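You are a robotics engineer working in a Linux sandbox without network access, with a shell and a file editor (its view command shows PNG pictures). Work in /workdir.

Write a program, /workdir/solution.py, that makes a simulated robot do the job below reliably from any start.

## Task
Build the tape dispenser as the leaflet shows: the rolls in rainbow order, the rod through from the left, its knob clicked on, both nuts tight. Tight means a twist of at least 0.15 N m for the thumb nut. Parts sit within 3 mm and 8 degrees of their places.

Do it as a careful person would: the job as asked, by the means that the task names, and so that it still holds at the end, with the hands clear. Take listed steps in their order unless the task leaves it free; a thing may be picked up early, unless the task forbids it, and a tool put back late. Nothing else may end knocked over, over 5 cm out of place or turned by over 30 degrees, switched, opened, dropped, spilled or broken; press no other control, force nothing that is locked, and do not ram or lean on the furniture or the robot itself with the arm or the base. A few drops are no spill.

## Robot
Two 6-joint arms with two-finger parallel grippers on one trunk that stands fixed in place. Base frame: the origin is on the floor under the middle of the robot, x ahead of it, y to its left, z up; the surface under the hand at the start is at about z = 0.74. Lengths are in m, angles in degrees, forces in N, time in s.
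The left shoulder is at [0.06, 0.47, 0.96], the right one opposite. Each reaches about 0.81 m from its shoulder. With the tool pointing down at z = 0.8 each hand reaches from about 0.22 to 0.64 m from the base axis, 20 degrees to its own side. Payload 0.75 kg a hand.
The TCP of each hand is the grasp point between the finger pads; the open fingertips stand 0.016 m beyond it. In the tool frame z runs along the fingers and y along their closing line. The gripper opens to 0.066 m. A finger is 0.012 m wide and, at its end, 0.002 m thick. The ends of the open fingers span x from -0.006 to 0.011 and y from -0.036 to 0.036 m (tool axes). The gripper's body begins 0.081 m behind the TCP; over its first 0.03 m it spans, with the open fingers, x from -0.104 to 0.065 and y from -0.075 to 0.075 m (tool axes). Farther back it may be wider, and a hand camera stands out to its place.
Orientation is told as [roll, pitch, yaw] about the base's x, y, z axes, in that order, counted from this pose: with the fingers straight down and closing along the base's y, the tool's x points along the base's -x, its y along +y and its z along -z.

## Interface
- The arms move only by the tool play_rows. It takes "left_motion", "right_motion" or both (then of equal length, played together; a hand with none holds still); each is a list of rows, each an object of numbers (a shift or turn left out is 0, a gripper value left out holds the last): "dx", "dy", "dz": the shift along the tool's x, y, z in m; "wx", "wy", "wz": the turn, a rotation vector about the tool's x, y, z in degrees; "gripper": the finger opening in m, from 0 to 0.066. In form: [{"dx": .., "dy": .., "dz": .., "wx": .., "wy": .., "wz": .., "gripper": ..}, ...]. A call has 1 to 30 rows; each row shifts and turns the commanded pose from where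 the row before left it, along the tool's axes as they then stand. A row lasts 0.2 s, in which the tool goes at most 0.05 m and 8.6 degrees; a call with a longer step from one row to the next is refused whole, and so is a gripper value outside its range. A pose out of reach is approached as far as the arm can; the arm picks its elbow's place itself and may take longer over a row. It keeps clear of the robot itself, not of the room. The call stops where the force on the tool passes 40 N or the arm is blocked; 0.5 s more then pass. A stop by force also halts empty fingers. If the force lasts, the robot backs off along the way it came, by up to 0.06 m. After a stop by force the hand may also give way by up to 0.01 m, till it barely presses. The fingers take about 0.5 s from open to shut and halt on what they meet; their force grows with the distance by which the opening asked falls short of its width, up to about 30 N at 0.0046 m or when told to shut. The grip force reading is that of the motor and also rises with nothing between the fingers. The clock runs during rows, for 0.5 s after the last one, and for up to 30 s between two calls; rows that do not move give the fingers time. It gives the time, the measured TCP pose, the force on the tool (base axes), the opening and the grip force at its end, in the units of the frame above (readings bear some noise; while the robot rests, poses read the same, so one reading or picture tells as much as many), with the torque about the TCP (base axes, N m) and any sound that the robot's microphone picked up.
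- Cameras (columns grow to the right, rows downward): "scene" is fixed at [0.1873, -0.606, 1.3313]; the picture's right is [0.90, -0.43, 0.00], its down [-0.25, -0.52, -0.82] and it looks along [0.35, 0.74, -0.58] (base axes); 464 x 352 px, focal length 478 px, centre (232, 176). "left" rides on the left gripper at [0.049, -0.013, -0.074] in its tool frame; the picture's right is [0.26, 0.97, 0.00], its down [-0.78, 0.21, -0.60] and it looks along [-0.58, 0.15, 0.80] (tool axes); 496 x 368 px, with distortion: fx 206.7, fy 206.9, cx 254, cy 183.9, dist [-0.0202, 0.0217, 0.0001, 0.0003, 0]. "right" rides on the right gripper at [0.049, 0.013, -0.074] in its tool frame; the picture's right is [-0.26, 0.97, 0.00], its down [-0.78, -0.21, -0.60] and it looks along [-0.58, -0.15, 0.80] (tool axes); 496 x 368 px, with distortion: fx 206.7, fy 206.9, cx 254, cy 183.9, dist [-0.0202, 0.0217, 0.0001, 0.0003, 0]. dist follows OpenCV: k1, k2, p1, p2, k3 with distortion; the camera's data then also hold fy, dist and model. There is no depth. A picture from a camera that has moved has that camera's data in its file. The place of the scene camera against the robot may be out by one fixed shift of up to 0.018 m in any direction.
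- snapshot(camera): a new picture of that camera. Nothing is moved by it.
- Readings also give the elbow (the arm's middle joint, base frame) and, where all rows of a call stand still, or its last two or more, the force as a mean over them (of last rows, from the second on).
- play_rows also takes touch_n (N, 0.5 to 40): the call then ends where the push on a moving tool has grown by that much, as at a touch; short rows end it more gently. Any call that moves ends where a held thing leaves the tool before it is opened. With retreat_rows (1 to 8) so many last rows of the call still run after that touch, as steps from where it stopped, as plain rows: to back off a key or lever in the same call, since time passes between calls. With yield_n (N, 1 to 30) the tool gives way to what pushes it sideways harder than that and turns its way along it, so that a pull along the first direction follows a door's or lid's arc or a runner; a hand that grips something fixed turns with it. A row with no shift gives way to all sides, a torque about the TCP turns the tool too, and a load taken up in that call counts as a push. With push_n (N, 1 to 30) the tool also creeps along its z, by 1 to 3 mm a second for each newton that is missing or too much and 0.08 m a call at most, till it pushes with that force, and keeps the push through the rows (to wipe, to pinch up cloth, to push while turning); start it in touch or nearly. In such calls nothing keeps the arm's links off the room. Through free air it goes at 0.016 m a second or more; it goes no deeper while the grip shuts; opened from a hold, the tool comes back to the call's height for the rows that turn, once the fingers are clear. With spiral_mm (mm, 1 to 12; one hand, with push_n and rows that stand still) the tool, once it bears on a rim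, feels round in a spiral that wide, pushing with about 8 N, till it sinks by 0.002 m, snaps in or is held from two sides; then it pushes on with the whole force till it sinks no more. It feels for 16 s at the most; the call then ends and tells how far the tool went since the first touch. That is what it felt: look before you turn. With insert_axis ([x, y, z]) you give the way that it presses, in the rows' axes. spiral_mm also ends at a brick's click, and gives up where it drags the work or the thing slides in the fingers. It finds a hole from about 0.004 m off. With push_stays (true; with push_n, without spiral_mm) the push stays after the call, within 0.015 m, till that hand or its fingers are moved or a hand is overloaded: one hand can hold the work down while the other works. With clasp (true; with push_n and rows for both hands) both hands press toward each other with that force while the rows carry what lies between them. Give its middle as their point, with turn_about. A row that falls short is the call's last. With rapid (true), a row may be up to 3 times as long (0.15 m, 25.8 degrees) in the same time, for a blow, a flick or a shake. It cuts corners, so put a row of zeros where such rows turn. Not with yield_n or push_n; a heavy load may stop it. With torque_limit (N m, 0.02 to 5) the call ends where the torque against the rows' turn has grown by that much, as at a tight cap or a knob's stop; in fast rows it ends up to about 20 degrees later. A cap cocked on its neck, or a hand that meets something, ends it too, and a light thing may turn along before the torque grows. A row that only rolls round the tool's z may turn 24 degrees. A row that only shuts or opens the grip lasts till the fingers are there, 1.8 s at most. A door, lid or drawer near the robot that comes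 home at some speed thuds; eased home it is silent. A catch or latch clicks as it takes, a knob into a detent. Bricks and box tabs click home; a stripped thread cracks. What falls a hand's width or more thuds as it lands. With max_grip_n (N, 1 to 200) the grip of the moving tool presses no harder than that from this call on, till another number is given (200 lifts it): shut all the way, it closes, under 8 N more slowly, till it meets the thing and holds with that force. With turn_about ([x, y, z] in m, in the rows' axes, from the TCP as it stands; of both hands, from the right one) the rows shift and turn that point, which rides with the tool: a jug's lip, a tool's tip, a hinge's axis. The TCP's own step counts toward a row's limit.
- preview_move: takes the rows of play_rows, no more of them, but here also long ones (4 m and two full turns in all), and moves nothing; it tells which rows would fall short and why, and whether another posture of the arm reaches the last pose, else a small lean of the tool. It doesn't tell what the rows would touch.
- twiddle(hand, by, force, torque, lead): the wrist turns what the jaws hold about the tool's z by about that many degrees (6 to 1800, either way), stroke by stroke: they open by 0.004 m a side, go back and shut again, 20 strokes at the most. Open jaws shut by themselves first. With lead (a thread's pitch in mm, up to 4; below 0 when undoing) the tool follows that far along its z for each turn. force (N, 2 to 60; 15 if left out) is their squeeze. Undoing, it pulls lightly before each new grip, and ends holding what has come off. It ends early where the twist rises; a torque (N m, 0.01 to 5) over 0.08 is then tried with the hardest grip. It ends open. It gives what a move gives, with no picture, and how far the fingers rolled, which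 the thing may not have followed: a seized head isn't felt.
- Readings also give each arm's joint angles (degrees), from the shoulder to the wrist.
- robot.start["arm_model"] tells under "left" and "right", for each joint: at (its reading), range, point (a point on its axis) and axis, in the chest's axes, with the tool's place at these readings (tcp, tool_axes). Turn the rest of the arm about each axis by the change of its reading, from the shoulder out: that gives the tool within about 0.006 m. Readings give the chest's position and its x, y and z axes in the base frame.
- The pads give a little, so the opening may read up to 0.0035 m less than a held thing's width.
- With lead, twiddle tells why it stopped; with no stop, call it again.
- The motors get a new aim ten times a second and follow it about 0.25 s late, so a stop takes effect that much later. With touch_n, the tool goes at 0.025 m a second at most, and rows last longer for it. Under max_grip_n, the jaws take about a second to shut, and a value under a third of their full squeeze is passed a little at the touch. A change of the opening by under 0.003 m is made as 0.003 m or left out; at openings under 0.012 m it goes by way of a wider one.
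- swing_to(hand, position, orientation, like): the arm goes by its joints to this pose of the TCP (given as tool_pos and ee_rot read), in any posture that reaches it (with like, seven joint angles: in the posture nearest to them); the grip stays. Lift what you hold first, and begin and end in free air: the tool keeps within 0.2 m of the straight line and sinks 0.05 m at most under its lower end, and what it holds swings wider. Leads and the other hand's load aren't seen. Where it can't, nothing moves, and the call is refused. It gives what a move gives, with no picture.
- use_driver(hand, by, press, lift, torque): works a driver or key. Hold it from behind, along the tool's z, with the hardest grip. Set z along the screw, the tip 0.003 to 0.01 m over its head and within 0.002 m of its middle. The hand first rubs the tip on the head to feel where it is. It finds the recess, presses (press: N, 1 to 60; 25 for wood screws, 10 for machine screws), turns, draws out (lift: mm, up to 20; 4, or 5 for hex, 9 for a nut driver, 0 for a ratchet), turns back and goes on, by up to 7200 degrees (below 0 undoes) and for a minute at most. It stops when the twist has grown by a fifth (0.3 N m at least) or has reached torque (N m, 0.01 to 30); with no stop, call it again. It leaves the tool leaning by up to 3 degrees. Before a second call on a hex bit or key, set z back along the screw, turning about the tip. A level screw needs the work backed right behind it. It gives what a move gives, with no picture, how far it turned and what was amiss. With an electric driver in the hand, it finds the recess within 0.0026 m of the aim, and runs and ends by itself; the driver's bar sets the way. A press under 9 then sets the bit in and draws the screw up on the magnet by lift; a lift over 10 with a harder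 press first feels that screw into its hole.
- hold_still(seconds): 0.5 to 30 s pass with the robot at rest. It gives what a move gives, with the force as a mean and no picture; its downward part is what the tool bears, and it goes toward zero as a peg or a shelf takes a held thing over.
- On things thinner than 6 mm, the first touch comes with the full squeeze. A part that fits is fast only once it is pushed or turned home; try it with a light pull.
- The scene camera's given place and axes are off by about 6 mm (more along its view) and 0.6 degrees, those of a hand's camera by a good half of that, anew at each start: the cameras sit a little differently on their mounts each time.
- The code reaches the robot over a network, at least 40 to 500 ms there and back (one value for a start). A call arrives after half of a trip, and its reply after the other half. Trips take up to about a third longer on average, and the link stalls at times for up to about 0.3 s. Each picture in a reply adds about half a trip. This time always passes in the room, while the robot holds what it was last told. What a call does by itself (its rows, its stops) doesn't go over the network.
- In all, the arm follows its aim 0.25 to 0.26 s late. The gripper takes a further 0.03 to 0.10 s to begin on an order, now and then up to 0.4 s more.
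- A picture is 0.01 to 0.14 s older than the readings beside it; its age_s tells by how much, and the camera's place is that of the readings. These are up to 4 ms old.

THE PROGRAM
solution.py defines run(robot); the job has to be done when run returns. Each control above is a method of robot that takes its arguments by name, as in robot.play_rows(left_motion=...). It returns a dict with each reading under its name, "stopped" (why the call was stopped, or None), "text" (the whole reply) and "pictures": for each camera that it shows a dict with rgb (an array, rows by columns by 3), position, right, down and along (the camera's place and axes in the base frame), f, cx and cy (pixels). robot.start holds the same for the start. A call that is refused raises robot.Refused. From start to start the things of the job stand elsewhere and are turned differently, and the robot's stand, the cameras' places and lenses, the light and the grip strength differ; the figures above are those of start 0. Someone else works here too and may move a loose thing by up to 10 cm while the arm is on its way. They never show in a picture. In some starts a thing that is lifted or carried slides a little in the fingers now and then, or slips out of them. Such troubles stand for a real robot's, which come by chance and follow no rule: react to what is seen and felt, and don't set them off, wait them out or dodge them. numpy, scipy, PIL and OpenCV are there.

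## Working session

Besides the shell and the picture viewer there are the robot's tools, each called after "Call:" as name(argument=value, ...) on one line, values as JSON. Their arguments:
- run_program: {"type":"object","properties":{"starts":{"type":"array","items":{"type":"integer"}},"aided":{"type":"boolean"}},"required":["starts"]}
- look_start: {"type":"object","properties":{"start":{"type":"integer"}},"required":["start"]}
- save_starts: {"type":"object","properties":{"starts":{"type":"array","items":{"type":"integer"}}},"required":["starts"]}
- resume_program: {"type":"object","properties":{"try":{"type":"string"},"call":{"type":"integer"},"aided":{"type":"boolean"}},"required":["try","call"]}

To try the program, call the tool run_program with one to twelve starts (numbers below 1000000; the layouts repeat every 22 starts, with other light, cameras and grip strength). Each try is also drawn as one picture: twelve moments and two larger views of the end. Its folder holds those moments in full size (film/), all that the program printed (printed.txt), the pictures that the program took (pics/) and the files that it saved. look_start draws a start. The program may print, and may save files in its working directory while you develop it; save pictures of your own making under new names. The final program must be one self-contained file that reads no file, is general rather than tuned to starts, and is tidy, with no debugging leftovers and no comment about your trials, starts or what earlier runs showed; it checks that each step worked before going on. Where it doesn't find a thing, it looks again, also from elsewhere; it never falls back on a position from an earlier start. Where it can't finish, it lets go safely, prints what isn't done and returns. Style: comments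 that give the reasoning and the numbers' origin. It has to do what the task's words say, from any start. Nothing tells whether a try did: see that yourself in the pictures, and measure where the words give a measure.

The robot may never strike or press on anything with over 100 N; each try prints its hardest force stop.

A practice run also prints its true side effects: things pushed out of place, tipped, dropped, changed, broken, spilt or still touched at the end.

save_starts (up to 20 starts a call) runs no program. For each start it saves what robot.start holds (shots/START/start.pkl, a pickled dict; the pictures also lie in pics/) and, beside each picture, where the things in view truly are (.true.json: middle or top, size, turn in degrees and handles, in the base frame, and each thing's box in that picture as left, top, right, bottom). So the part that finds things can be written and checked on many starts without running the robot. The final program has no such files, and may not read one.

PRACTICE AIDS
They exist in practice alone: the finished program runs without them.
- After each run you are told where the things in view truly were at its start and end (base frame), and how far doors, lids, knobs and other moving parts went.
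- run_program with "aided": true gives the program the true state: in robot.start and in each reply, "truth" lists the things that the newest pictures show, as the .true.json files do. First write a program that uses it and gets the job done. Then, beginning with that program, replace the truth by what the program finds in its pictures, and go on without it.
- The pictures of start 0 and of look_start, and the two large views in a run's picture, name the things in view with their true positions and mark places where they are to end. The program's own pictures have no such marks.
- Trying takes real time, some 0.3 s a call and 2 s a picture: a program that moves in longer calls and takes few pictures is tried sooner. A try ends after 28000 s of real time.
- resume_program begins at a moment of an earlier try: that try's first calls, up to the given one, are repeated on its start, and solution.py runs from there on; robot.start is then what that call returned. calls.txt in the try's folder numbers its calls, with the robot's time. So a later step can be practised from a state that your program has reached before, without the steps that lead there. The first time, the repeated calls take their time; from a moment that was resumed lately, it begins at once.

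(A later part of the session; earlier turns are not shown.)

```bash
cd /workdir && cat src/60_job.py
```

```text
# ---------------------------------------------------------------------------- the job

ROUNDS = 24
NUT = 24 * MM
STROKE = np.linspace(-160, 120, 16)  # of the last joint, with some way left for the final twist
SINKING = 1.1  # so far (mm) a nut goes down in a stroke
TIGHT = 0.15  # N m, as the task asks
WRIST_FRICTION, TORQUE_NOISE = 0.06, 0.06  # N m, as read while a nut runs freely
# How far (mm) the rod is from home as its tip meets each plate.
MEETINGS = np.subtract(SLOTS, (4.5, 2, 2, 2, 2, 2, 4.5)) - SEATS["rod", "base"][0, 0, 3] / MM - ROD_TIP
ORDER = ["roll", "divider", "end plate", "rod", "knob", "bar", "nut"]  # as in the leaflet


def loose(nut, seat):
    return not nut.fast or seat.rise(nut) > 3


class Job(Worker):
    """The steps of the leaflet."""

    def __init__(self, robot):
        super().__init__(robot)
        self.base = self.world.kit[0]
        self.station = None
        self.troubles = Trouble, robot.Refused, ValueError, IndexError  # the last two where a fit is left without data

    def place_base(self):
        """Slide the base to where both hands can work on it, held by the web between two pockets."""
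        grasps = GRASPS["base"]
        if len(self.world.all("rod", "knob")) < 2:
            raise Trouble("the rod or its knob is nowhere to be seen")
        for _ in range(6):
            way = Station(self.planner).best_way(self.station)
            self.station = way[-1]
            if Seat(None, self.station).has(self.base, 16, 8):
                return
            # A grip is good for as far along the way as its arm can follow.
            options = []
            for arm, grasp in itertools.product(self.arms, grasps.poses):
                tools = way[::3] @ grasp
                costs = self.planner.price(arm, tools, grasps.widths[0] + PLAY, lean_cost(tools), but=[self.base])
                costs[1:] += UNABLE * (np.abs(np.diff(arm.joints_for(tools), axis=0)).max(1) > 60)
                count = np.cumprod(costs < 16).sum()
                if count > 3:
                    options.append((costs[:count].max() - count, arm, grasp, way[:3 * count - 2]))
            if not options:
                raise Trouble("no hand can slide the base")
            _, arm, grasp, leg = min(options, key=lambda option: option[0])
            trace("slide", arm.name, len(leg), len(way))
            self.park(self.planner.other(arm))
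            self.take(arm, self.base, self.base.pose @ grasp, grasps.widths[0])
            self.go(arm, np.vstack([arm.joints, arm.joints_for(leg @ inv(self.base.local))]), 50)
            self.line_up(self.base, leg[-1], EYE, spread(4, 3))
            level = shift(np.r_[self.base.pose[:2, 3], TABLE]) @ turn(Z, np.degrees(np.arctan2(*self.base.pose[1::-1, 0])))
            self.release(self.base, Seat(None, level), [arm])
        raise Trouble("the base does not get to its place")

    def lay(self, thing, seat):
        """Put a thing down on the table."""
        up = inv(seat.pose) @ mm(z=50) @ seat.pose
        eyes = self.present(thing, seat, up, [(0, 0, 0), up[:3, 3] / MM])
        self.move(thing, mm(z=8) @ seat.pose)
        self.line_up(thing, mm(z=8) @ seat.pose, EYE, spread(1.5, 2))
        self.move(thing, seat.pose, 15)
        self.release(thing, seat, eyes)

    def seat_roll(self, roll, seat):
        """A roll sinks 5 mm into its pocket, which is 2 mm wider than it."""
        eyes = self.present(roll, seat, mm(z=48), [(0, 0, -15), (0, 0, 20), (0, 0, 48)], "edge")
        point, limits = mm(z=-18), spread((0.6, 1.5, 2), (20, 2, 1.5))
        self.line_up(roll, seat.pose @ mm(z=48), point, 3 * limits)
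        if self.feed(roll, seat, mm(z=9), -9 * Z, point, limits, eyes, yields=True):
            self.release(roll, seat, eyes)

    def low_side(self, thing, seat, axis, tilt):
        """Which end (+1 or -1 along an axis) of a tilted part is to go in first.

        If the arm has the reach and the room, it is the end away from the shoulder, as the arm drifts that
        way when it meets something. After a mishap the other end has its turn.
        """
        arm, sides = thing.parent, np.array([1, -1])
        held = thing.local @ self.planner.setting(thing, [seat])[2]
        costs = self.planner.price(arm, entering(seat, axis, tilt) @ inv(held), arm.width)
        if costs.min() >= UNABLE:
            raise Trouble(f"the {thing.name} cannot be tilted as it is held")
        outward = sides * (seat.pose[:3, :3] @ axis @ unit(seat.pose[:3, 3] - arm.shoulder))
        return sides[np.argmin(costs - 1.5 * outward * (-2) ** (thing.mishaps % 2))]

    def seat_plate(self, plate, seat):
        """A slot is 11 mm deep and has 0.8 mm of play both ways, so one corner goes in first and then finds the slot's end."""
        side = self.low_side(plate, seat, Y, PLATE_TILT)
        corner = mm(0, 25 * side, PLATE_FOOT)

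        def dipped(depth, inset=4, tilt=PLATE_TILT):
            return mm(0, -inset * side, 11 - depth) @ corner @ turn(X, -side * tilt) @ inv(corner)

        # Its face shows whether it has slid in the fingers, its edge whether it is over the slot.
        self.present(plate, seat, dipped(-52), list(itertools.product([0], (-22, 22), (40, 70))), "face")
        eyes = self.observe(plate, seat, [(0, -22, -15), (0, 22, -15), (0, -15, 40), (0, 15, 40)], "edge")
        limits = spread((0.4, 1.5, 1.2), (2, 1.5, 0.7))
        self.move(plate, seat.pose @ dipped(-40))
        self.line_up(plate, seat.pose @ dipped(-40), corner, 3 * limits)
        if self.feed(plate, seat, dipped(-2.5), -9 * Z, corner, limits, eyes):
            self.move(plate, seat.pose @ [dipped(5, -1), dipped(5.5, -1, 1), dipped(8, -0.5, 0)], 15)
            if seat.rise(plate) > 6:
                self.move(plate, seat.pose @ mm(z=1), 15)
            trace("   plate", f1(tw(inv(seat.pose) @ plate.pose)))
            self.look(eyes, seat.carrier, plate)
            trace("   plate", f1(tw(inv(seat.pose) @ plate.pose)))
            if seat.rise(plate) < 7.3:  # with its other corner caught, it stays 8 mm high or more
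                self.release(plate, seat, eyes)

    def seat_rod(self, rod, seat):
        """The holes leave the rod 0.9 mm all round. It is held till it lies balanced in them, and pushed the rest of the way.

        A hand that sinks levers the tip up, out of sight, and with it the plates. So the head is carried high and the tip aimed low.
        """
        spots = [(-84, 0, 0), (-105, 0, 0), (-150, 0, 0), (-70, -45, -15)]
        eyes = self.present(rod, seat, mm(RUN_UP["rod"]), spots, "side", mm(MEETINGS[1] + 10))
        tip, limits = mm(ROD_TIP), spread((2, 0.6, 0.6), (20, 0.5, 0.5))
        meetings = MEETINGS[:7 if rod.mishaps % 2 else 5]  # if pushing has failed, it is held all the way
        for k, meeting in enumerate(meetings):
            if k == 2:
                eyes = self.observe(rod, seat, spots, "side", mm(meetings[-1] + 10))
            if not any(self.feed(rod, seat, mm(meeting - 3, 0, height) @ tip @ turn(Y, 1) @ inv(tip), 13 * X, tip, limits, eyes, True, 2)
                       for height in ((-0.5, -2, 0, -3) if k else (0, 2, -1.5, 4, 6))):
                return
        self.release(rod, Seat(self.base, seat.local @ mm((inv(seat.pose) @ rod.pose)[0, 3] / MM, 0, -0.9)), eyes)
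        arm = min(self.arms, key=lambda arm: self.planner.nudging(arm, rod, seat.pose).min())
        self.push_home(arm, rod)
        self.back_off(arm)
        for thing in self.world.all("rod", "roll", *PLATES):
            thing.fast = True

    def push_home(self, arm, rod):
        """Push the rod by its head with shut fingertips, one plate at a time, and leave them there."""
        home, other = Seat(self.base, SEATS["rod", "base"][0] @ mm(z=-0.9)), self.planner.other(arm)

        def reached():
            return (inv(home.pose) @ rod.pose)[0, 3] / MM

        costs = self.planner.nudging(arm, rod, home.pose, other.solids(other.joints, other.width) if self.world.load(other) else ())
        if costs.min() >= UNABLE:
            raise Trouble("no hand can get behind the rod")
        nudge = NUDGES[costs.argmin()]
        self.grip(arm, 0)
        self.travel(arm, home.pose @ mm(reached() - 15) @ nudge)
        eyes = self.watch(arm, [home.pose @ nudge], home.pose, [(reached() - 91, 0, 0), (-84, 0, 0), (-40, -45, -15)], "edge")
        self.look(eyes, self.base, rod)
        self.settle(arm, home.pose @ mm(reached() - 6) @ nudge, TIPS, spread(1.5, 3))
        for stop in [meeting + 8 for meeting in MEETINGS if meeting + 5 > reached()] + [1]:
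            self.glide(arm, home.pose @ mm(stop) @ nudge, 15)
            pushed = (inv(home.pose) @ arm.pose @ inv(nudge) @ mm(-ROD_TIP))[0, 3] / MM + ROD_TIP
            self.world.set(rod, home.pose @ mm(min(pushed, 0)), ANYHOW / 50, self.base)
            self.look(eyes, self.base, rod)
            trace("   pushed to %.1f of %.1f, seen" % (pushed, stop), f1(tw(inv(home.pose) @ rod.pose)), f1(arm.force))
            if reached() < stop - 5:
                self.back_off(arm)
                raise Trouble("the rod does not slide through")

    def back_off(self, arm):
        self.glide(arm, shift(-12 * MM * self.base.pose[:3, 0]) @ arm.pose, 30, free=True)
        self.glide(arm, above(arm.pose), 50, free=True)
        self.grip(arm, WIDE)

    def seat_knob(self, knob, seat):
        """The rod's tip stands 12 mm out of the last plate. The other hand backs its head against the push."""
        arm, backer = knob.parent, self.planner.other(knob.parent)
        self.present(knob, seat, mm(RUN_UP["knob"]), [(-3, 0, 0), (32, 0, 0), (-20, -45, -15)])
        self.push_home(backer, self.world.all("rod")[0])
        try:
            self.sounds = ""
            self.feed(knob, seat, mm(15, 0, -0.9), -10 * X, mm(-10), spread((2, 0.5, 0.5), (20, 1, 1)), self.arms, tries=4)
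            knob.fast = self.squeeze(arm, backer)
        finally:
            self.back_off(backer)
        if knob.fast:
            self.release(knob, seat, [arm])

    def squeeze(self, pusher, backer):
        """Press the knob and the rod together, harder step by step, and tell whether it has clicked.

        It takes 9 to 13 N as the joints are asked for it. Pressing makes the hands climb, with the rod and the
        plates, so they bear down as well. A stretched arm reads several times what it pushes, and would be
        stopped at 40 N; so it only holds.
        """
        axis, clicked = self.base.pose[:3, 0], False
        pushes = {pusher: -axis, backer: axis}
        homes = {arm: arm.pose for arm in pushes}
        trims, forces = {arm: 0 * Z for arm in pushes}, {arm: 3 * push for arm, push in pushes.items()}
        holder = min((arm for arm in pushes if arm.joints[2] < 80), key=lambda arm: arm.joints[2], default=None)
        for newtons in range(3, 19, 2):
            drifts = {arm: (arm.pose @ TIPS - homes[arm] @ TIPS)[:3, 3] for arm in pushes}
            closed, poses = np.mean([drifts[arm] @ push for arm, push in pushes.items()]), {}
            if closed > 5.5 * MM:  # the grip is sliding
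                break
            for arm, push in pushes.items():
                gone = drifts[arm] @ push
                trims[arm] -= 0.7 * (drifts[arm] - gone * push)
                poses[arm] = shift(trims[arm] + (gone if holder else closed) * push) @ homes[arm]
                if norm(arm.force) < 28:
                    forces[arm] = newtons * (push - 0.25 * Z)
            reply = self.press(forces, poses, holder)
            trace("   squeeze", newtons, *(f1(self.base.pose[:3, :3].T @ v) for arm in pushes for v in (arm.force, (arm.pose - homes[arm])[:3, 3] / MM)))
            clicked = "snap" in self.sounds or "click" in self.sounds
            if clicked or reply["stopped"]:
                break
        for newtons in (4, 0):
            self.press({arm: -newtons * Z for arm in pushes})
        return clicked

    def seat_bar(self, bar, seat):
        """The holes leave the studs 0.7 mm all round, so they are found one after the other, with the bar tilted."""
        side = self.low_side(bar, seat, X, 4.5)
        first, second = mm(side * np.flip(STUDS), 0, -6)

        def dipped(depth):  # the second hole stands 11 mm higher
            return mm(z=STUD_TOP - COLLAR_TOP - depth) @ first @ turn(Y, 4.5 * side) @ inv(first)

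        eyes = self.present(bar, seat, dipped(-14), [(x, 0, 20) for x in STUDS])
        limits = spread((0.45, 0.45, 1.2), (2, 0.6, 0.4))
        if (self.feed(bar, seat, dipped(-2.5), -8.5 * Z, first, limits, eyes, yields=True)
                and self.feed(bar, seat, dipped(8.5), -8.5 * Z, second, limits, eyes, yields=True)):
            self.move(bar, seat.pose @ mm(z=(12, 1)), 15)
            self.release(bar, seat, eyes)

    def seat_nut(self, nut, seat):
        """A nut meets its stud 14 mm above its seat, and slides on till the thread takes, 6 mm above it."""
        eyes = self.present(nut, seat, mm(z=28), [(0, 0, 0), (0, 0, 6), (0, 0, 28)])
        if self.feed(nut, seat, mm(z=16.5), -9.5 * Z, mm(z=-7.5), spread((0.4, 0.4, 1.2), (1, 1, 30)), eyes):
            self.world.all("bar")[0].fast, nut.mishaps = True, 0
            self.release(nut, Seat(self.base, seat.local @ mm(z=6)), eyes)

    def put(self, thing, seat):
        """Each way of fitting lets go only if it has worked."""
        fit = {"roll": self.seat_roll, "divider": self.seat_plate, "end plate": self.seat_plate, "rod": self.seat_rod,
               "knob": self.seat_knob, "bar": self.seat_bar, "nut": self.seat_nut}[thing.kind] if seat.carrier else self.lay
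        fit(thing, seat)
        if thing.parent in self.arms:
            raise Trouble(f"the {thing.name} does not go home")

    def clear_beam(self):
        """Draw the base away from the robot by the bar, if it has come too near for the nuts to be turned."""
        lack = NEAREST_STUD - (self.base.pose @ SEATS["nut", "base"])[:, 0, 3].min()
        for bar in [bar for bar in self.world.all("bar") if lack > 4 * MM * bar.mishaps]:
            self.errand = bar, Seat(self.base, SEATS["bar", "base"][0])
            arm, (costs, tools) = min(self.planner.takes(bar).items(), key=lambda take: take[1][0].min())
            if costs.min() >= UNABLE:
                return
            self.take(arm, bar, tools[costs.argmin()], GRASPS["bar"].widths[costs.argmin()])
            away = shift((lack + 0.02) * X)
            self.move(bar, away @ bar.pose, 20)
            self.world.set(self.base, away @ self.base.pose, ON_TABLE)
            self.release(*self.errand, [arm])

    @staticmethod
    def over(arm, nut, rolls):
        """Tool poses with the last joint's axis on a nut's, at these angles of that joint."""
        joints = np.tile(arm.joints_for(shift(nut.pose[:3, 3]) @ mm(z=FINGERTIP) @ TOOL_DOWN), (*np.shape(rolls), 1))
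        joints[..., 5] = arm.side * rolls
        return arm.pose_at(joints)

    def clamp(self, arm, tool):
        """Shut the jaws on a nut, once they are so well centred that their edges will not flip it away."""
        for _ in range(4):
            self.settle(arm, tool, mm(z=FINGERTIP), spread((0.8, 0.8, 1.2), (0.8, 0.8, 10)))
            if norm((arm.pose @ TIPS - tool @ TIPS)[:3, 3]) < 2.2 * MM:
                self.grip(arm, 0, max_grip_n=200)
                break
            self.glide(arm, mm(z=(8, 0)) @ tool, 30)
        trace("   stroke", f1(tw(inv(tool) @ arm.pose)), "%.1f" % (arm.width / MM))
        if abs(arm.width - NUT) > 4 * MM:
            self.let_go(arm, NUT + PLAY)
            raise Trouble("the jaws do not get hold of a nut")

    def tighten(self, nut, seat):
        """Run a nut down with strokes of the last joint. The hand bears down, so that the base does not turn along."""
        self.clear_beam()
        arm = min(self.arms, key=lambda arm: self.planner.price(arm, self.over(arm, nut, STROKE), NUT + PLAY, but=[nut]).mean()
                  + self.world.random.uniform(0, 2 * nut.mishaps))
        self.errand = nut, seat
        self.park(self.planner.other(arm))
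        self.travel(arm, above(self.over(arm, nut, STROKE[0])))
        self.look([arm], self.base, nut)
        height = seat.rise(nut)
        self.descend(arm, nut, self.over(arm, nut, STROKE[0]), NUT)
        for _ in range(12):
            self.clamp(arm, self.over(arm, nut, STROKE[0]))
            held = shift((inv(arm.pose) @ nut.pose)[:3, 3] * (1, 0, 1))
            self.press({arm: -5 * Z})
            seated = self.twist(arm, STROKE[-1], 8 if height > 1.5 else 4, torque_limit=0.2)
            self.press({arm: 0 * Z})
            # The base is light, so it has followed the hand.
            height = 0 if seated else max(height - SINKING, 0)
            self.world.set(self.base, shift((arm.pose @ held - seat.pose)[:3, 3] * (1, 1, 0)) @ self.base.pose, ON_TABLE / 4)
            self.world.set(nut, seat.pose @ mm(z=height), ANYHOW / 50, self.base)
            self.grip(arm, NUT + PLAY)
            if seated:
                break
            self.twist(arm, STROKE[0], 8)
            self.look([arm], nut)
        nut.fast = self.wrench(arm, nut) or nut.mishaps > 2  # weak jaws slide at little more than the twist that is asked
        self.let_go(arm, NUT + PLAY)
        self.look([arm], self.base, nut)
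        trace("   nut", f1(tw(inv(seat.pose) @ nut.pose)[:3]))
        if loose(nut, seat):
            raise Trouble("a nut is not tight yet")

    def wrench(self, arm, nut):
        """Turn a nut on, held in the middle of the pads, till the jaws ride over its corners. Tells whether it is tight.

        That takes 24 degrees from a grip on its flats, and twice as many from one on its corners.
        """
        self.swing(arm, arm.joints)
        self.look([arm], nut)
        self.clamp(arm, self.over(arm, nut, arm.side * arm.joints[5]) @ mm(-PAD_X))
        self.press({arm: -8 * Z})
        torques, tight = [], False
        while len(torques) < (4 if tight else 8):
            self.twist(arm, arm.side * arm.joints[5] + 6, 2)
            torques.append(arm.torque[2] - WRIST_FRICTION)
            tight = sum(sorted(torques)[-2:]) / 2 > TIGHT + TORQUE_NOISE
        self.press({arm: 0 * Z})
        trace("   wrench", np.array(torques), "%.1f" % (arm.width / MM), f1((inv(arm.pose @ TIPS) @ nut.pose)[:3, 3] / MM))
        return tight

    def twist(self, arm, end, step, **options):
        """Roll the last joint to an angle, counted clockwise, by a step a row. Tells whether the torque stopped it."""
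        degrees = end - arm.side * arm.joints[5]
        rolls = np.linspace(0, degrees, int(abs(degrees) / step) + 2)[1:]
        reply = self.play({arm: arm.inverse(arm.command) + np.outer(rolls, arm.side * np.eye(6)[5])}, **options)
        trace("      twist %.0f" % degrees, "q6 %.0f" % arm.joints[5], reply[arm.name + "_wrist_torque"], f1(arm.force))
        return "torque" in str(reply["stopped"])

    def open_seats(self, kind):
        """The seats on the base that still lack their part of this kind, and the parts that are not in place."""
        seats, things = [], self.world.all(kind)
        for number, local in enumerate(SEATS[kind, "base"]):
            seat = Seat(self.base, local)
            there = [thing for thing in things if thing.parent is self.base and thing.number in (None, number)
                     and (seat.has(thing, 13, 30) if thing.fast or kind == "nut" else seat.has(thing) and kind not in RUN_UP)]
            if there:
                things.remove(there[0])
            else:
                seats.append(seat)
        return seats, things

    def fetch(self, kind, seats, things):
        """Bring one part to its seat, or at least to where it can be taken better."""
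        if not things:
            raise Trouble(f"a {kind} is nowhere to be seen")
        things = [thing for thing in things if self.base.shape.hulls[0].distance(
            (inv(self.base.pose) @ thing.pose)[:3, 3] * (1, 1, 0)) < 10 * MM] or things  # what lies on the base is in the way
        if kind == "roll":
            # A roll whose pocket holds another one has to wait for that to go. One that lies on the table
            # may need an awkward grasp, so it goes in while it has no neighbours.
            free = [roll for roll in things if not any(
                Seat(self.base, SEATS[kind, "base"][roll.number]).has(other, 15, 181) for other in things if other is not roll)]
            thing = min(free or things, key=lambda roll: 2 * DETOUR * bool(roll.parent)
                        + min(take[0].min() for take in self.planner.takes(roll).values()))
            seat = Seat(self.base, SEATS[kind, "base"][thing.number])
        else:
            thing, seat = self.planner.pairing(things, seats)
        for _ in range(4):
            cost, arm, tool, width, place = self.planner.transfer(thing, seat)
            trace("fetch", thing.name, arm.name, "%.1f" % cost, "lean %.0f" % tilt_of(tool), "to", place and place.carrier and place.carrier.name, place and f1(place.local[:3, 3] / MM))
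            if cost >= UNABLE:
                raise Trouble(f"no hand can take the {thing.name}")
            self.errand, thing.fast = (thing, place), False
            self.take(arm, thing, tool, width)
            self.withdraw(arm, 15)
            if place is None:
                self.shed(thing)
                raise Trouble(f"the {thing.name} had to be laid out anew")
            self.put(thing, place)
            if place is seat:
                return

    def step(self, surveyed):
        """Do the first thing that is not done. False if there is none, or if a glance says that an earlier step is undone."""
        for seat, nut in itertools.product(seats_on([self.base], "nut"), self.world.all("nut")):
            if seat.has(nut, 13, 30) and loose(nut, seat):
                self.tighten(nut, seat)
                return True
        for number, kind in enumerate(ORDER):
            seats, things = self.open_seats(kind)
            if seats and not surveyed and self.errand[0].kind in ORDER[number + 1:]:
                break
            if seats:
                self.fetch(kind, seats, things)
                return True
        return False

    def withdraw(self, arm, farther=0):
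        """Take a hand out of the work, with the part that it holds, by the way it came."""
        thing = self.world.load(arm)

        def engaged():
            """The way (mm) that the rod or the knob has to go to be clear of the base, or 0."""
            offset = (inv(self.base.pose @ SEATS[thing.kind, "base"][0]) @ thing.pose)[:3, 3] / MM
            return (RUN_UP[thing.kind] - offset[0]) * (norm(offset[1:]) < 15 and -0.2 < offset[0] / RUN_UP[thing.kind] < 0.93)

        stuck = thing and (thing is self.base or thing.fast)
        if thing and not stuck and thing.kind in RUN_UP and engaged():
            self.glide(arm, shift(engaged() * MM * self.base.pose[:3, 0]) @ arm.pose, 20, free=True)
            stuck = abs(engaged()) > 22
        if stuck:
            self.world.forget(thing)
            self.let_go(arm, arm.width + 6 * MM)
        if farther or arm.pose[2, 3] < TABLE + 0.085:
            self.glide(arm, mm(z=farther) @ above(arm.pose), 40, free=True)

    def unload(self, thing, attempt):
        """Get rid of a part that is still held after some trouble: in its place, else where it can be taken anew."""
        if attempt > 3:
            return self.shed(thing)
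        if attempt == 2 or attempt == 1 and thing.kind == "rod":  # it may have met a plate that is not home
            self.survey()
        due = not any(self.open_seats(kind)[0] for kind in ORDER[:ORDER.index(thing.kind)])
        places = [self.errand[1]] if attempt < 3 and due else self.planner.stopovers(thing)
        places = [place for place in places if place and place.carrier in (None, *self.world.things)]
        cost, place, _ = self.planner.setting(thing, places) if places else (UNABLE, None, None)
        return self.put(thing, place) if cost < UNABLE else self.unload(thing, attempt + 1)

    def shed(self, thing):
        """Lower a part onto the bare mat as it hangs in the hand, without needing to see it."""
        arm, hanging = thing.parent, thing.pose.copy()
        hanging[:3, 3] = 0
        hanging[2, 3] = -carry(hanging, thing.shape.inset(0))[:, 2].min()
        for margin in (0.04, 0.02, 0.005):
            tools = self.planner.free_spots(thing, hanging, np.arange(0, 360, 45), margin) @ inv(thing.local)
            costs = self.planner.price(arm, tools, WIDE, 20 * norm(tools[:, :2, 3] - (0.4, 0)))
            if costs.min(initial=UNABLE) < UNABLE:
                self.travel(arm, mm(z=50) @ tools[costs.argmin()])
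                self.glide(arm, tools[costs.argmin()], 20)
                self.world.forget(thing)
                return self.let_go(arm, WIDE)
        raise Trouble(f"there is no room to put the {thing.name} down")

    def build(self):
        """Work through the leaflet. After any trouble, and at the end, everything is looked over anew."""
        attempt = 0
        for _ in range(ROUNDS):
            try:
                for arm in sorted(self.arms, key=lambda arm: bool(self.world.load(arm))):
                    self.withdraw(arm)
                    if self.world.load(self.planner.other(arm)):
                        with suppress(Trouble):
                            self.park(arm)
                for thing in filter(None, map(self.world.load, self.arms)):
                    attempt += 1
                    self.unload(thing, attempt)
                attempt = 0
                self.survey()
                trace_state(self, "survey")
                if self.base not in self.world.things:
                    raise Trouble("the base is nowhere to be seen")
                if not any(thing.parent is self.base for thing in self.world.things):
                    self.place_base()
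                if not self.step(surveyed=True):
                    return
                for _ in KIT * 2:
                    trace_state(self, "")
                    if not self.step(surveyed=False):
                        break
            except self.troubles as trouble:
                print("Looking again:", trouble)
                trace_trouble(self, trouble)
                if self.errand:
                    self.errand[0].mishaps += 1

    def leave(self):
        """Put down what is still held, take the hands away, and tell what is not done."""
        for arm in self.arms:
            with suppress(*self.troubles):
                self.withdraw(arm)
                if self.world.load(arm):
                    self.shed(self.world.load(arm))
                self.park(arm)
        undone = [f"{len(seats)} x {kind} not in place" for kind in ORDER for seats in self.open_seats(kind)[:1] if seats]
        undone += ["a nut not tight" for thing in self.world.kit if thing.kind == "nut" and not thing.fast]
        print("Not done: " + ", ".join(undone) if undone else "The dispenser is built.")


def run(robot):
    job = Job(robot)
    job.build()
    job.leave()
```

```bash
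cd /workdir && cat src/00_head.py src/45_find.py
```

```text
"""Build the paper tape dispenser of the leaflet.

Lengths are in m and angles in degrees, except inside 6-vectors ("twists": a shift, then a
rotation vector in radians). Shapes are drawn in mm. Poses are 4x4 matrices, often stacked.
"""
import itertools
from contextlib import suppress
from functools import cached_property

import cv2
import numpy as np
from scipy.linalg import block_diag
from scipy.ndimage import gaussian_filter1d
from scipy.optimize import linear_sum_assignment
from scipy.sparse import csgraph, csr_matrix
from scipy.spatial import ConvexHull, KDTree
from scipy.spatial.transform import Rotation

cv2.setNumThreads(1)

MM = 0.001
DEG = np.pi / 180
TABLE = 0.74
X, Y, Z = np.eye(3)
EYE = np.eye(4)
TOOL_DOWN = np.diag([-1.0, 1.0, -1.0, 1.0])


class Trouble(Exception):
    """A step did not work out; the message says what was seen or felt."""


# ---------------------------------------------------------------------------- poses

def screw(twist):
    """The pose, or stack of poses, that a twist stands for."""
    twist = np.asarray(twist, float)
    pose = np.tile(EYE, twist.shape[:-1] + (1, 1))
    turned = Rotation.from_rotvec(twist[..., 3:].reshape(-1, 3)).as_matrix()
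    pose[..., :3, :3] = turned.reshape(twist.shape[:-1] + (3, 3))
    pose[..., :3, 3] = twist[..., :3]
    return pose


def twist_of(pose):
    return np.r_[pose[:3, 3], Rotation.from_matrix(pose[:3, :3]).as_rotvec()]


def turn(axis, degrees):
    x, y, z = axis
    cross = np.array([(0, -z, y, 0), (z, 0, -x, 0), (-y, x, 0, 0), (0, 0, 0, 0)])
    angle = np.radians(np.asarray(degrees, float))[..., None, None]
    return EYE + np.sin(angle) * cross + (1 - np.cos(angle)) * (cross @ cross)


def shift(offset):
    offset = np.asarray(offset, float)
    pose = np.tile(EYE, offset.shape[:-1] + (1, 1))
    pose[..., :3, 3] = offset
    return pose


def mm(x=0.0, y=0.0, z=0.0):
    return shift(np.stack(np.broadcast_arrays(x, y, z), -1) * MM)


def inv(pose):
    return np.linalg.inv(pose)


def carry(pose, points):
    """Points as a pose, or each of a stack of poses, moves them."""
    return points @ np.swapaxes(pose[..., :3, :3], -1, -2) + pose[..., None, :3, 3]


def norm(vectors):
    return np.linalg.norm(vectors, axis=-1)


def unit(vectors):
    return vectors / np.maximum(norm(vectors), 1e-12)[..., None]


def dot(a, b):
    return np.einsum("...i,...i->...", a, b)


def angle_between(a, b):
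    """The angle of the turn that leads from pose a to pose b."""
    trace = np.einsum("...ij,...ij->...", a[..., :3, :3], b[..., :3, :3])
    return np.degrees(np.arccos(np.clip((trace - 1) / 2, -1, 1)))


def adjoint(pose):
    """Maps a small twist in a pose's own axes to the same motion in the outer frame."""
    out = block_diag(pose[:3, :3], pose[:3, :3])
    out[:3, 3:] = np.cross(pose[:3, 3], pose[:3, :3].T).T
    return out


def spread(millimetres, degrees):
    """Standard deviations of a twist; each argument is one number or three."""
    return np.r_[np.ones(3) * millimetres * MM, np.ones(3) * degrees * DEG]


def combine(*stacks):
    """All products that take one pose from each stack."""
    out = EYE[None]
    for stack in stacks:
        out = (out[:, None] @ np.reshape(stack, (1, -1, 4, 4))).reshape(-1, 4, 4)
    return out


def blend(a, b, shares):
    """Poses on the straight way from pose a to pose b."""
    return a @ screw(np.multiply.outer(shares, twist_of(inv(a) @ b)))
# ---------------------------------------------------------------------------- finding things

# The air over the table, in cells of 4 mm at some heights (mm).
CELL = 4 * MM
GRID = np.moveaxis(np.mgrid[0.16:0.84:CELL, -0.52:0.52:CELL], 0, -1)
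LEVELS = np.array([2, 6, 10, 15, 21, 28, 36, 46, 58, 72, 86, 100])
LEVEL_OF = np.abs(np.arange(101)[:, None] - LEVELS).argmin(1)
HUES = np.exp(1j * np.radians([0, 27, 55, 130, 215, 275]))  # of the rainbow's colours


def cell_of(points):
    cells = np.clip((points[..., :2] - GRID[0, 0]) / CELL + 0.5, 0, np.subtract(GRID.shape[:2], 1)).astype(np.int32)
    return cells[..., 0], cells[..., 1]


def disc(radius):
    return cv2.getStructuringElement(cv2.MORPH_ELLIPSE, (2 * radius + 1,) * 2)


def middle(tints):
    return complex(np.median(np.real(tints)), np.median(np.imag(tints)))


def tops_of(things):
    """The height (mm) of these things over each cell."""
    tops = np.zeros(GRID.shape[:2], np.float32)
    for thing in things:
        for hull in [] if isinstance(thing.parent, Arm) else thing.shape.hulls:
            corners = carry(thing.pose, hull.corners)
            outline = cv2.convexHull(np.stack(cell_of(corners)[::-1], -1))
            tops = np.maximum(tops, cv2.fillConvexPoly(0 * tops, outline, (corners[:, 2].max() - TABLE) / MM))
    return tops


def mismatch(shape, poses, pictures, samples, cap, plain=None):
    """For each pose: how far its edges lie from like edges in the pictures, as a share of the cap (pixels).

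    plain lists for each picture the edge samples that nothing hides, where that is known.
    """
    plain = plain or [np.arange(len(shape.edges))] * len(pictures)
    rows = np.unique(np.concatenate([[0], *plain]))
    rows = np.unique(rows[np.linspace(0, len(rows) - 1, samples).astype(int)])
    # A pose that is hardly seen must not win, so each starts with a few poor samples.
    total, count = np.full(len(poses), 0.3 * len(rows)), np.full(len(poses), 0.4 * len(rows))
    for picture, unhidden in zip(pictures, plain):
        between = inv(picture.pose) @ poses
        shown = np.flatnonzero(picture.inside(picture.pixels(between[:, :3, 3]), -10))
        for near in np.array_split(shown, len(shown) // 1500 + 1):
            turned = np.swapaxes(between[near, :3, :3], 1, 2)
            places, tangents, seen = shape.facing(-dot(turned, between[near, None, :3, 3]), rows)
            places, tangents = carry(between[near], places), tangents @ turned
            along = tangents[..., :2] * places[..., 2:] - places[..., :2] * tangents[..., 2:]
            bins = np.rint(np.arctan2(along[..., 0], -along[..., 1]) / np.pi * EDGE_BINS).astype(int) % EDGE_BINS
            distance = picture.edge_distance[(bins, *picture.index(picture.pixels(places)))]
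            seen &= (distance < 255) & np.isin(rows, unhidden)
            total[near] += (np.minimum(distance / (4 * cap), 1) * seen).sum(1)
            count[near] += seen.sum(1)
    return total / count


def apart(kind, poses, pose):
    """How far (m) each of the poses leaves a thing's corners from where one pose has them, its symmetry aside."""
    corners = np.vstack([hull.corners for hull in SHAPES[kind].hulls])
    return KDTree(carry(pose, corners)).query(carry(poses, corners[::3]))[0].max(-1)


def convincing(thing):
    """The share of edge samples that a true pose finds at least; a wrong one finds up to half by chance.

    A rack is found before its load, which hides many of its edges.
    """
    return 0.52 if thing.kind in CARRIERS[1:] else 0.7


class Clutter:
    """How high the things that are not part of the kit stand, at the most."""

    def __init__(self, heights):
        self.heights = heights.astype(np.float32)
        self.distances = cv2.distanceTransform((heights == 0).astype(np.uint8), cv2.DIST_L2, 3) * CELL

    def height(self, points):
        heights = self.heights[cell_of(points)]
        return np.where(heights > 0, TABLE + heights * MM, 0)

    def distance(self, points):
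        return self.distances[cell_of(points)]


class Search:
    """Finds things anywhere in a set of pictures that were taken while nothing moved."""

    def __init__(self, world, pictures):
        self.world, self.pictures = world, pictures
        self.seen = self.full = None

    def mat_tint(self, arm):
        """The commonest colour that a camera sees on the middle of the table."""
        if arm not in self.world.mat:
            spots = np.insert(GRID[30:110:4, 65:195:4].reshape(-1, 2), 2, TABLE, 1)
            tints = np.concatenate([np.where(picture.hidden, np.nan, picture.tints())[picture.index(picture.project(spots))]
                                    for picture in self.pictures if picture.arm is arm])
            tints = tints[~np.isnan(tints)]
            self.world.mat[arm] = max(tints[::len(tints) // 200 + 1], key=lambda tint: (np.abs(tints - tint) < 0.09).sum())
        return self.world.mat[arm]

    def background(self, picture):
        """Mask of the bare mat, and of the bare wood of the base and the racks."""
        tints, bright = picture.tints(), picture.rgb.mean(2)
        relative = tints / self.mat_tint(picture.arm)
        mask = (np.abs(relative.real - 1.12) < 0.58) & (np.abs(relative.imag) < 0.22)
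        parts = picture.cover([(thing.shape, thing.pose_in(picture)) for thing in self.world.things if thing.kind not in CARRIERS], 1)
        for carrier in self.world.all(*CARRIERS):
            bare = picture.cover([(carrier.shape, carrier.pose)], 0) & ~parts & ~picture.hidden
            if bare.any():
                mask |= bare & (np.abs(tints - middle(tints[bare])) < 0.16) & (bright > 0.55 * np.median(bright[bare]))
        return mask

    def carve(self):
        """A cell is empty if the background shows through it; full is the belief, from 0 to 1, that it is not."""
        seen, empty = np.zeros((2, len(LEVELS), *GRID.shape[:2]), np.float32)
        for picture in self.pictures:
            told = ~picture.hidden & (picture.rgb[..., 2] < 250)
            background = self.background(picture) & told
            for k, level in enumerate(LEVELS):
                index = picture.index(picture.project(np.insert(GRID, 2, TABLE + level * MM, 2)))
                seen[k] += told[index]
                empty[k] += background[index]
        self.seen = seen[0] >= 2
        self.full = np.clip(1 - 2.5 * empty / (seen + 0.1), 0, 1)
        self.full[:2] = self.full[:3].max(0)  # the sides of metal parts mirror the mat

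    def clutter(self):
        """What fills cells and is no known thing."""
        heights = np.r_[0, LEVELS + 4][np.cumprod(self.full > 0.6, 0).sum(0)].astype(np.float32)
        heights[(cv2.dilate(tops_of(self.world.things), disc(2)) > 0) | (heights < 8)] = 0
        heights[GRID[..., 0] < (BEAM_X + 25) * MM] = 0  # the beam hides this strip
        # Specks are dropped; gaps are closed where a spot of the mat's colour has carved into something.
        return Clutter(cv2.morphologyEx(cv2.morphologyEx(heights, cv2.MORPH_OPEN, disc(3)), cv2.MORPH_CLOSE, disc(4)))

    def guesses(self, kind, turns, count, piled, near):
        """The likeliest poses for a thing that lies, turned in one of the given ways, on the table or piled on known things."""
        tops = tops_of(self.world.things)
        unknown = self.full * (LEVELS[:, None, None] > cv2.dilate(tops, disc(1)))
        # Leaflets and other mats are wider than any thing of the kit; only near a lost thing are they searched.
        allowed = cv2.morphologyEx(unknown[0], cv2.MORPH_OPEN, disc(19 if kind in CARRIERS else 9)) < 0.5
        if near is not None:
            allowed = (allowed | piled) & (norm(GRID - near[:2]) < 0.14)
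        wanted = self.seen & allowed & (cv2.morphologyEx(unknown[:8 if piled else 2].max(0), cv2.MORPH_CLOSE, disc(5)) > 0.3)
        stride = 2 if kind in LONG else 1
        cells = np.argwhere(wanted[::stride, ::stride]) * stride
        tops, unknown = np.pad(cv2.erode(tops, disc(1)) * piled, 40), np.pad(unknown * allowed, ((0,), (40,), (40,)))
        strides, shape = np.array([tops.shape[1], 1]), SHAPES[kind]
        some = self.world.random.permutation(len(shape.inset(0)))[:40]
        places, layers, best = ((cells + 40) @ strides)[:, None], np.array([shape.inset(by)[some] for by in (0, 3, -8)]), []
        for turned in turns:
            points = carry(turned, layers)
            under, inside, outside = places + (np.rint(points[..., :2] / CELL).astype(int) @ strides)[:, None]
            rise = (tops.take(under) - points[0, :, 2] / MM).max(1)
            levels = tops.size * LEVEL_OF.take((rise[:, None] + points[1:, None, :, 2] / MM).astype(int), mode="clip")
            score = (2 * unknown.take(inside + levels[0]) - unknown.take(outside + levels[1])).mean(1)
            keep = np.argsort(-score)[:10 * count // len(turns)]
            best.append((score[keep], shift(np.c_[GRID[tuple(cells[keep].T)], TABLE + rise[keep] * MM]) @ turned))
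        scores, poses = (np.concatenate(each) for each in zip(*best))
        # No single spot may take up all guesses: each further one there counts a little less.
        spots = np.rint(poses[:, :2, 3] / 0.03) @ (100, 1)
        order = np.lexsort((-scores, spots))
        scores[order] -= 5 * (np.arange(len(order)) - np.searchsorted(spots[order], spots[order])) / count
        return poses[np.argsort(-scores)[:count]]

    def refine(self, kind, poses, doubt, others, plain=None):
        """The few poses, unlike each other and inside none of the others, that fit best after a random walk downhill."""
        shape = SHAPES[kind]

        def fittest(poses, costs, count):
            poses, chosen = poses[np.argsort(costs)[:30 * count]], []
            for other in others:
                cores = carry(inv(other.pose) @ poses, shape.inset(6)[::3])
                poses = poses[np.min([hull.distance(cores).min(1) for hull in other.shape.hulls], 0) > -1 * MM]
            while len(poses) and len(chosen) < count:
                chosen.append(poses[0])
                poses = poses[apart(kind, poses, poses[0]) > 7 * MM]
            return np.reshape(chosen, (-1, 4, 4))

        poses = fittest(poses, mismatch(shape, poses, self.pictures, 30, 7, plain), 12)
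        for size in np.geomspace(0.9, 0.2, 8):
            steps = self.world.random.normal(size=(len(poses), 24, 6)) @ doubt.T * size
            steps[:, 0] = 0
            tried = poses[:, None] @ screw(steps)
            costs = mismatch(shape, tried.reshape(-1, 4, 4), self.pictures, 80, 2 + 3 * size, plain).reshape(-1, 24)
            poses, costs = tried[np.arange(len(poses)), costs.argmin(1)], costs.min(1)
        return fittest(poses, costs, 3)

    def views_of(self, pose, count):
        """The pictures that show a place largest."""
        spots = carry(pose, np.outer((-0.02, 0, 0.02), X))
        return sorted(self.pictures, key=lambda picture: norm(picture.pose[:3, 3] - spots[1])
                      + picture.hidden[picture.index(picture.project(spots))].mean())[:count]

    def fit(self, thing, pictures, reach=5):
        """Pull a thing onto its edges, helped by what rides on it. Returns the share of samples that found an edge, and their number."""
        world = self.world
        riders = {rider: rider.local for rider in world.things if rider.parent is thing}
        for rider in riders:
            world.set(rider, rider.pose, RIDING, thing)
        shares, counts = np.transpose(list(world.adjust(pictures, [thing, *riders], reach).values()))
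        for rider, local in riders.items():  # most are seen too poorly to be moved for good
            world.set(rider, thing.pose @ local, RIDING, thing)
        return max(shares @ counts / max(counts.sum(), 1), shares[0] * (counts[0] > 30)), counts.sum()

    def accept(self, thing, poses, doubt, parent, least, samples=None, enough=1.0):
        """Take the pose whose share of edges found is most over its least, if any is. Returns the share, or 0."""
        world, saved, best = self.world, self.world.save(), (-0.02, 0, None)
        for pose, needed in zip(poses, np.broadcast_to(least, len(poses))):
            pictures = self.views_of(pose, 20 if thing.kind in CARRIERS else 8)
            world.set(thing, pose, doubt, parent)
            share, count = self.fit(thing, pictures)
            trace_try(thing, pose, share, count)
            if count >= (samples or len(thing.shape.edges)) and share - needed > best[0] + 0.02:
                best = share - needed, share, world.save()
            world.restore(saved, pictures)
            if best[1] > enough:
                break
        world.restore(best[2] or saved, self.pictures)
        return best[1]

    def seated(self, thing, seat, least, samples=None):
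        poses = combine(seat.pose, IN_SEAT.get(thing.kind, EYE))
        return self.accept(thing, poses, ANYHOW / 3, seat.carrier, least + 0.003 * angle_between(poses, seat.pose), samples, 0.8)

    def find(self, thing, near=None):
        """Look in the free seats first, then for the thing lying plainly, then for it leaning on something.

        A lost thing may also hang where it left the hand, or be poorly seen between its neighbours.
        """
        world, kind, least = self.world, thing.kind, convincing(thing)
        seats = sorted(free_seats(world, kind), key=lambda seat: mismatch(thing.shape, seat.pose[None], self.pictures, 200, 4)[0])
        doubt = ON_TABLE if kind in CARRIERS else ANYHOW
        ways = (turns_of(kind), 1000, False), (turns_of(kind, world.random), 12000, True)
        return (any(self.seated(thing, seat, least) for seat in seats[:2])
                or any(self.accept(thing, self.refine(kind, self.guesses(kind, *way, near), doubt, world.things), doubt, None, least)
                       for way in ways)
                or near is not None and (self.around(thing, thing.pose, doubt / 2, [] if kind in LONG else world.things)
                                         or any(self.seated(thing, seat, least - 0.1) for seat in seats if seat.has(thing, 13, 30))))

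    def around(self, thing, pose, doubt, others, rival=0.0, samples=None):
        """Search up to four times as far round a pose as the thing is expected to move.

        The farther off a find is, the more clearly it has to beat the share that a rival fit has reached.
        """
        plain = [self.world.visible(picture, [thing])[0][0] for picture in self.pictures] if samples else None
        leeway = doubt
        if isinstance(thing.parent, Arm):  # a held thing slides along the pads, unless it has never lain flat on them
            leeway = doubt * (1, 0, 1, 0, 1, 0)
            if rival < convincing(thing):
                leeway = doubt = adjoint(inv(thing.local) @ TIPS) @ ASKEW
        steps = self.world.random.normal(size=(1500, 6)) @ leeway.T * np.linspace(1, 4, 1500)[:, None]
        poses = self.refine(thing.kind, pose @ screw(steps), leeway, others, plain)
        margins = np.array([min(0.02 + 0.01 * norm((found - pose)[:3, 3]) / MM + 0.01 * skew(thing.kind, found, pose), 0.3) for found in poses])
        return self.accept(thing, poses, doubt, thing.parent, np.maximum(rival + margins, convincing(thing)), samples)

    def track(self, thing, lenience=0.0):
        """Follow a thing that may have moved a little. False if it is not there, None if it is out of sight."""
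        world, saved, pose, doubt = self.world, self.world.save(), thing.pose, play_of(thing)
        seat = next((seat for seat in seats_on(world.things, thing.kind) if seat.carrier is thing.parent and seat.has(thing, 13, 30)), None)
        if seat and seat.has(thing):  # starting from the seat each time, errors cannot add up
            world.set(thing, seat.pose, doubt / 1.5, seat.carrier)
        else:
            world.loosen(thing, doubt)
        loose, fits = world.save(), []
        for reach in (6, 2.5):  # a far reach may draw what has not moved to stronger edges nearby
            world.restore(loose)
            fits.append((*self.fit(thing, self.views_of(pose, 10), reach), world.save()))
        share, count, fitted = max(fits, key=lambda fit: fit[0])
        world.restore(fitted, self.pictures)
        trace_track(self, thing, pose, share, count)
        if count >= 12 and share < convincing(thing) + 0.1:
            if seat:
                share = self.seated(thing, seat, share + 0.04, 0.7 * count) or share
            if thing.kind == "base":  # the rod may have pushed it along
                share = self.accept(thing, pose @ mm((3.5, 7)), doubt, None, share + 0.1, 0.7 * count) or share
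            if not thing.fast:
                others = [other for other in world.things if other is not thing and (other.kind == thing.kind or seat and thing.kind == "roll")]
                share = self.around(thing, pose, doubt, others, share, 0.7 * count) or share
            trace_track(self, thing, pose, share, 0)
        if count < 12 or share + lenience < min(convincing(thing) - 0.1, 0.55 if thing.parent else 1):
            world.restore(saved, self.pictures)
            return None if count < 12 or thing.fast else False
        return True

    def take_stock(self):
        """Check each known thing and search for the others: the carriers first, as their bare wood shows up the parts."""
        world, arms_before = self.world, self.world.covariance[:36, :36].copy()
        for group in (world.kit[:len(CARRIERS)], world.kit[len(CARRIERS):]):
            for thing in group:
                if thing in world.things and thing.parent not in world.arms and self.track(thing) is False:
                    world.forget(thing)
            self.carve()
            for near in (False, True):
                for thing in group:
                    if thing not in world.things and not (near and thing.local is EYE):
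                        self.find(thing, thing.pose[:3, 3] if near else None)
        # The search has used each picture many times over, so the estimate is made once more from its old doubts.
        for thing in world.things:
            world.set(thing, thing.pose, play_of(thing), thing.parent)
        world.covariance = block_diag(arms_before, *(world.covariance[thing.columns, thing.columns] for thing in world.kit))
        world.adjust(self.pictures, world.things, 3)
        if len({picture.arm for picture in self.pictures}) > 1:  # one hand alone sees too little of the table
            world.clutter = self.clutter()
        rolls = world.all("roll")
        for roll in rolls:
            if roll.hue is None or roll.parent not in (world.kit[0], *world.arms):  # in these, little of it shows
                roll.hue = self.hue_of(roll)
        hues = np.array([roll.hue for roll in rolls])
        for k, number in zip(*linear_sum_assignment(np.abs(hues[:, None] - HUES) ** 2)):
            rolls[k].number, rolls[k].name = number, RAINBOW[number] + " roll"

    def hue_of(self, roll):
        """The hue of a roll's tape, as a complex number of size 1."""
        normals = turn(X, SPINS)[:, :3, 2] @ roll.pose[:3, :3].T
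        spots, tints = roll.pose[:3, 3] + 21 * MM * normals, []
        for picture in self.views_of(roll.pose, 10):
            index = picture.index(picture.project(spots))
            facing = (dot(normals, unit(picture.pose[:3, 3] - spots)) > 0.3) & (normals[:, 2] > normals[:, 2].max() - 0.4)
            tints.extend(picture.tints()[index][facing & ~picture.hidden[index] & ~self.world.screened(picture, spots)])
        return np.exp(1j * np.angle(middle(tints))) if tints else 0


def turns_of(kind, random=None):
    """A thing's plain ways to lie, at every yaw; with a random source, leaning ones."""
    turns = combine(turn(Z, np.arange(0, 360, 4 if kind in LONG else 10)), RESTS[kind])
    turns[:, :3, 3] = 0
    if random and kind not in CARRIERS:
        leans = random.normal(size=(700, 6)) * spread(0, (8, 8, 2) if kind in LONG else (25, 25, 5))
        return screw(leans) @ turns[random.integers(len(turns), size=len(leans))]
    chosen = []
    while len(turns):
        chosen.append(turns[0])
        turns = turns[angle_between(turns[:, None], combine(turns[0], SYMMETRY[kind])).min(1) > 1]
    return np.array(chosen)
```

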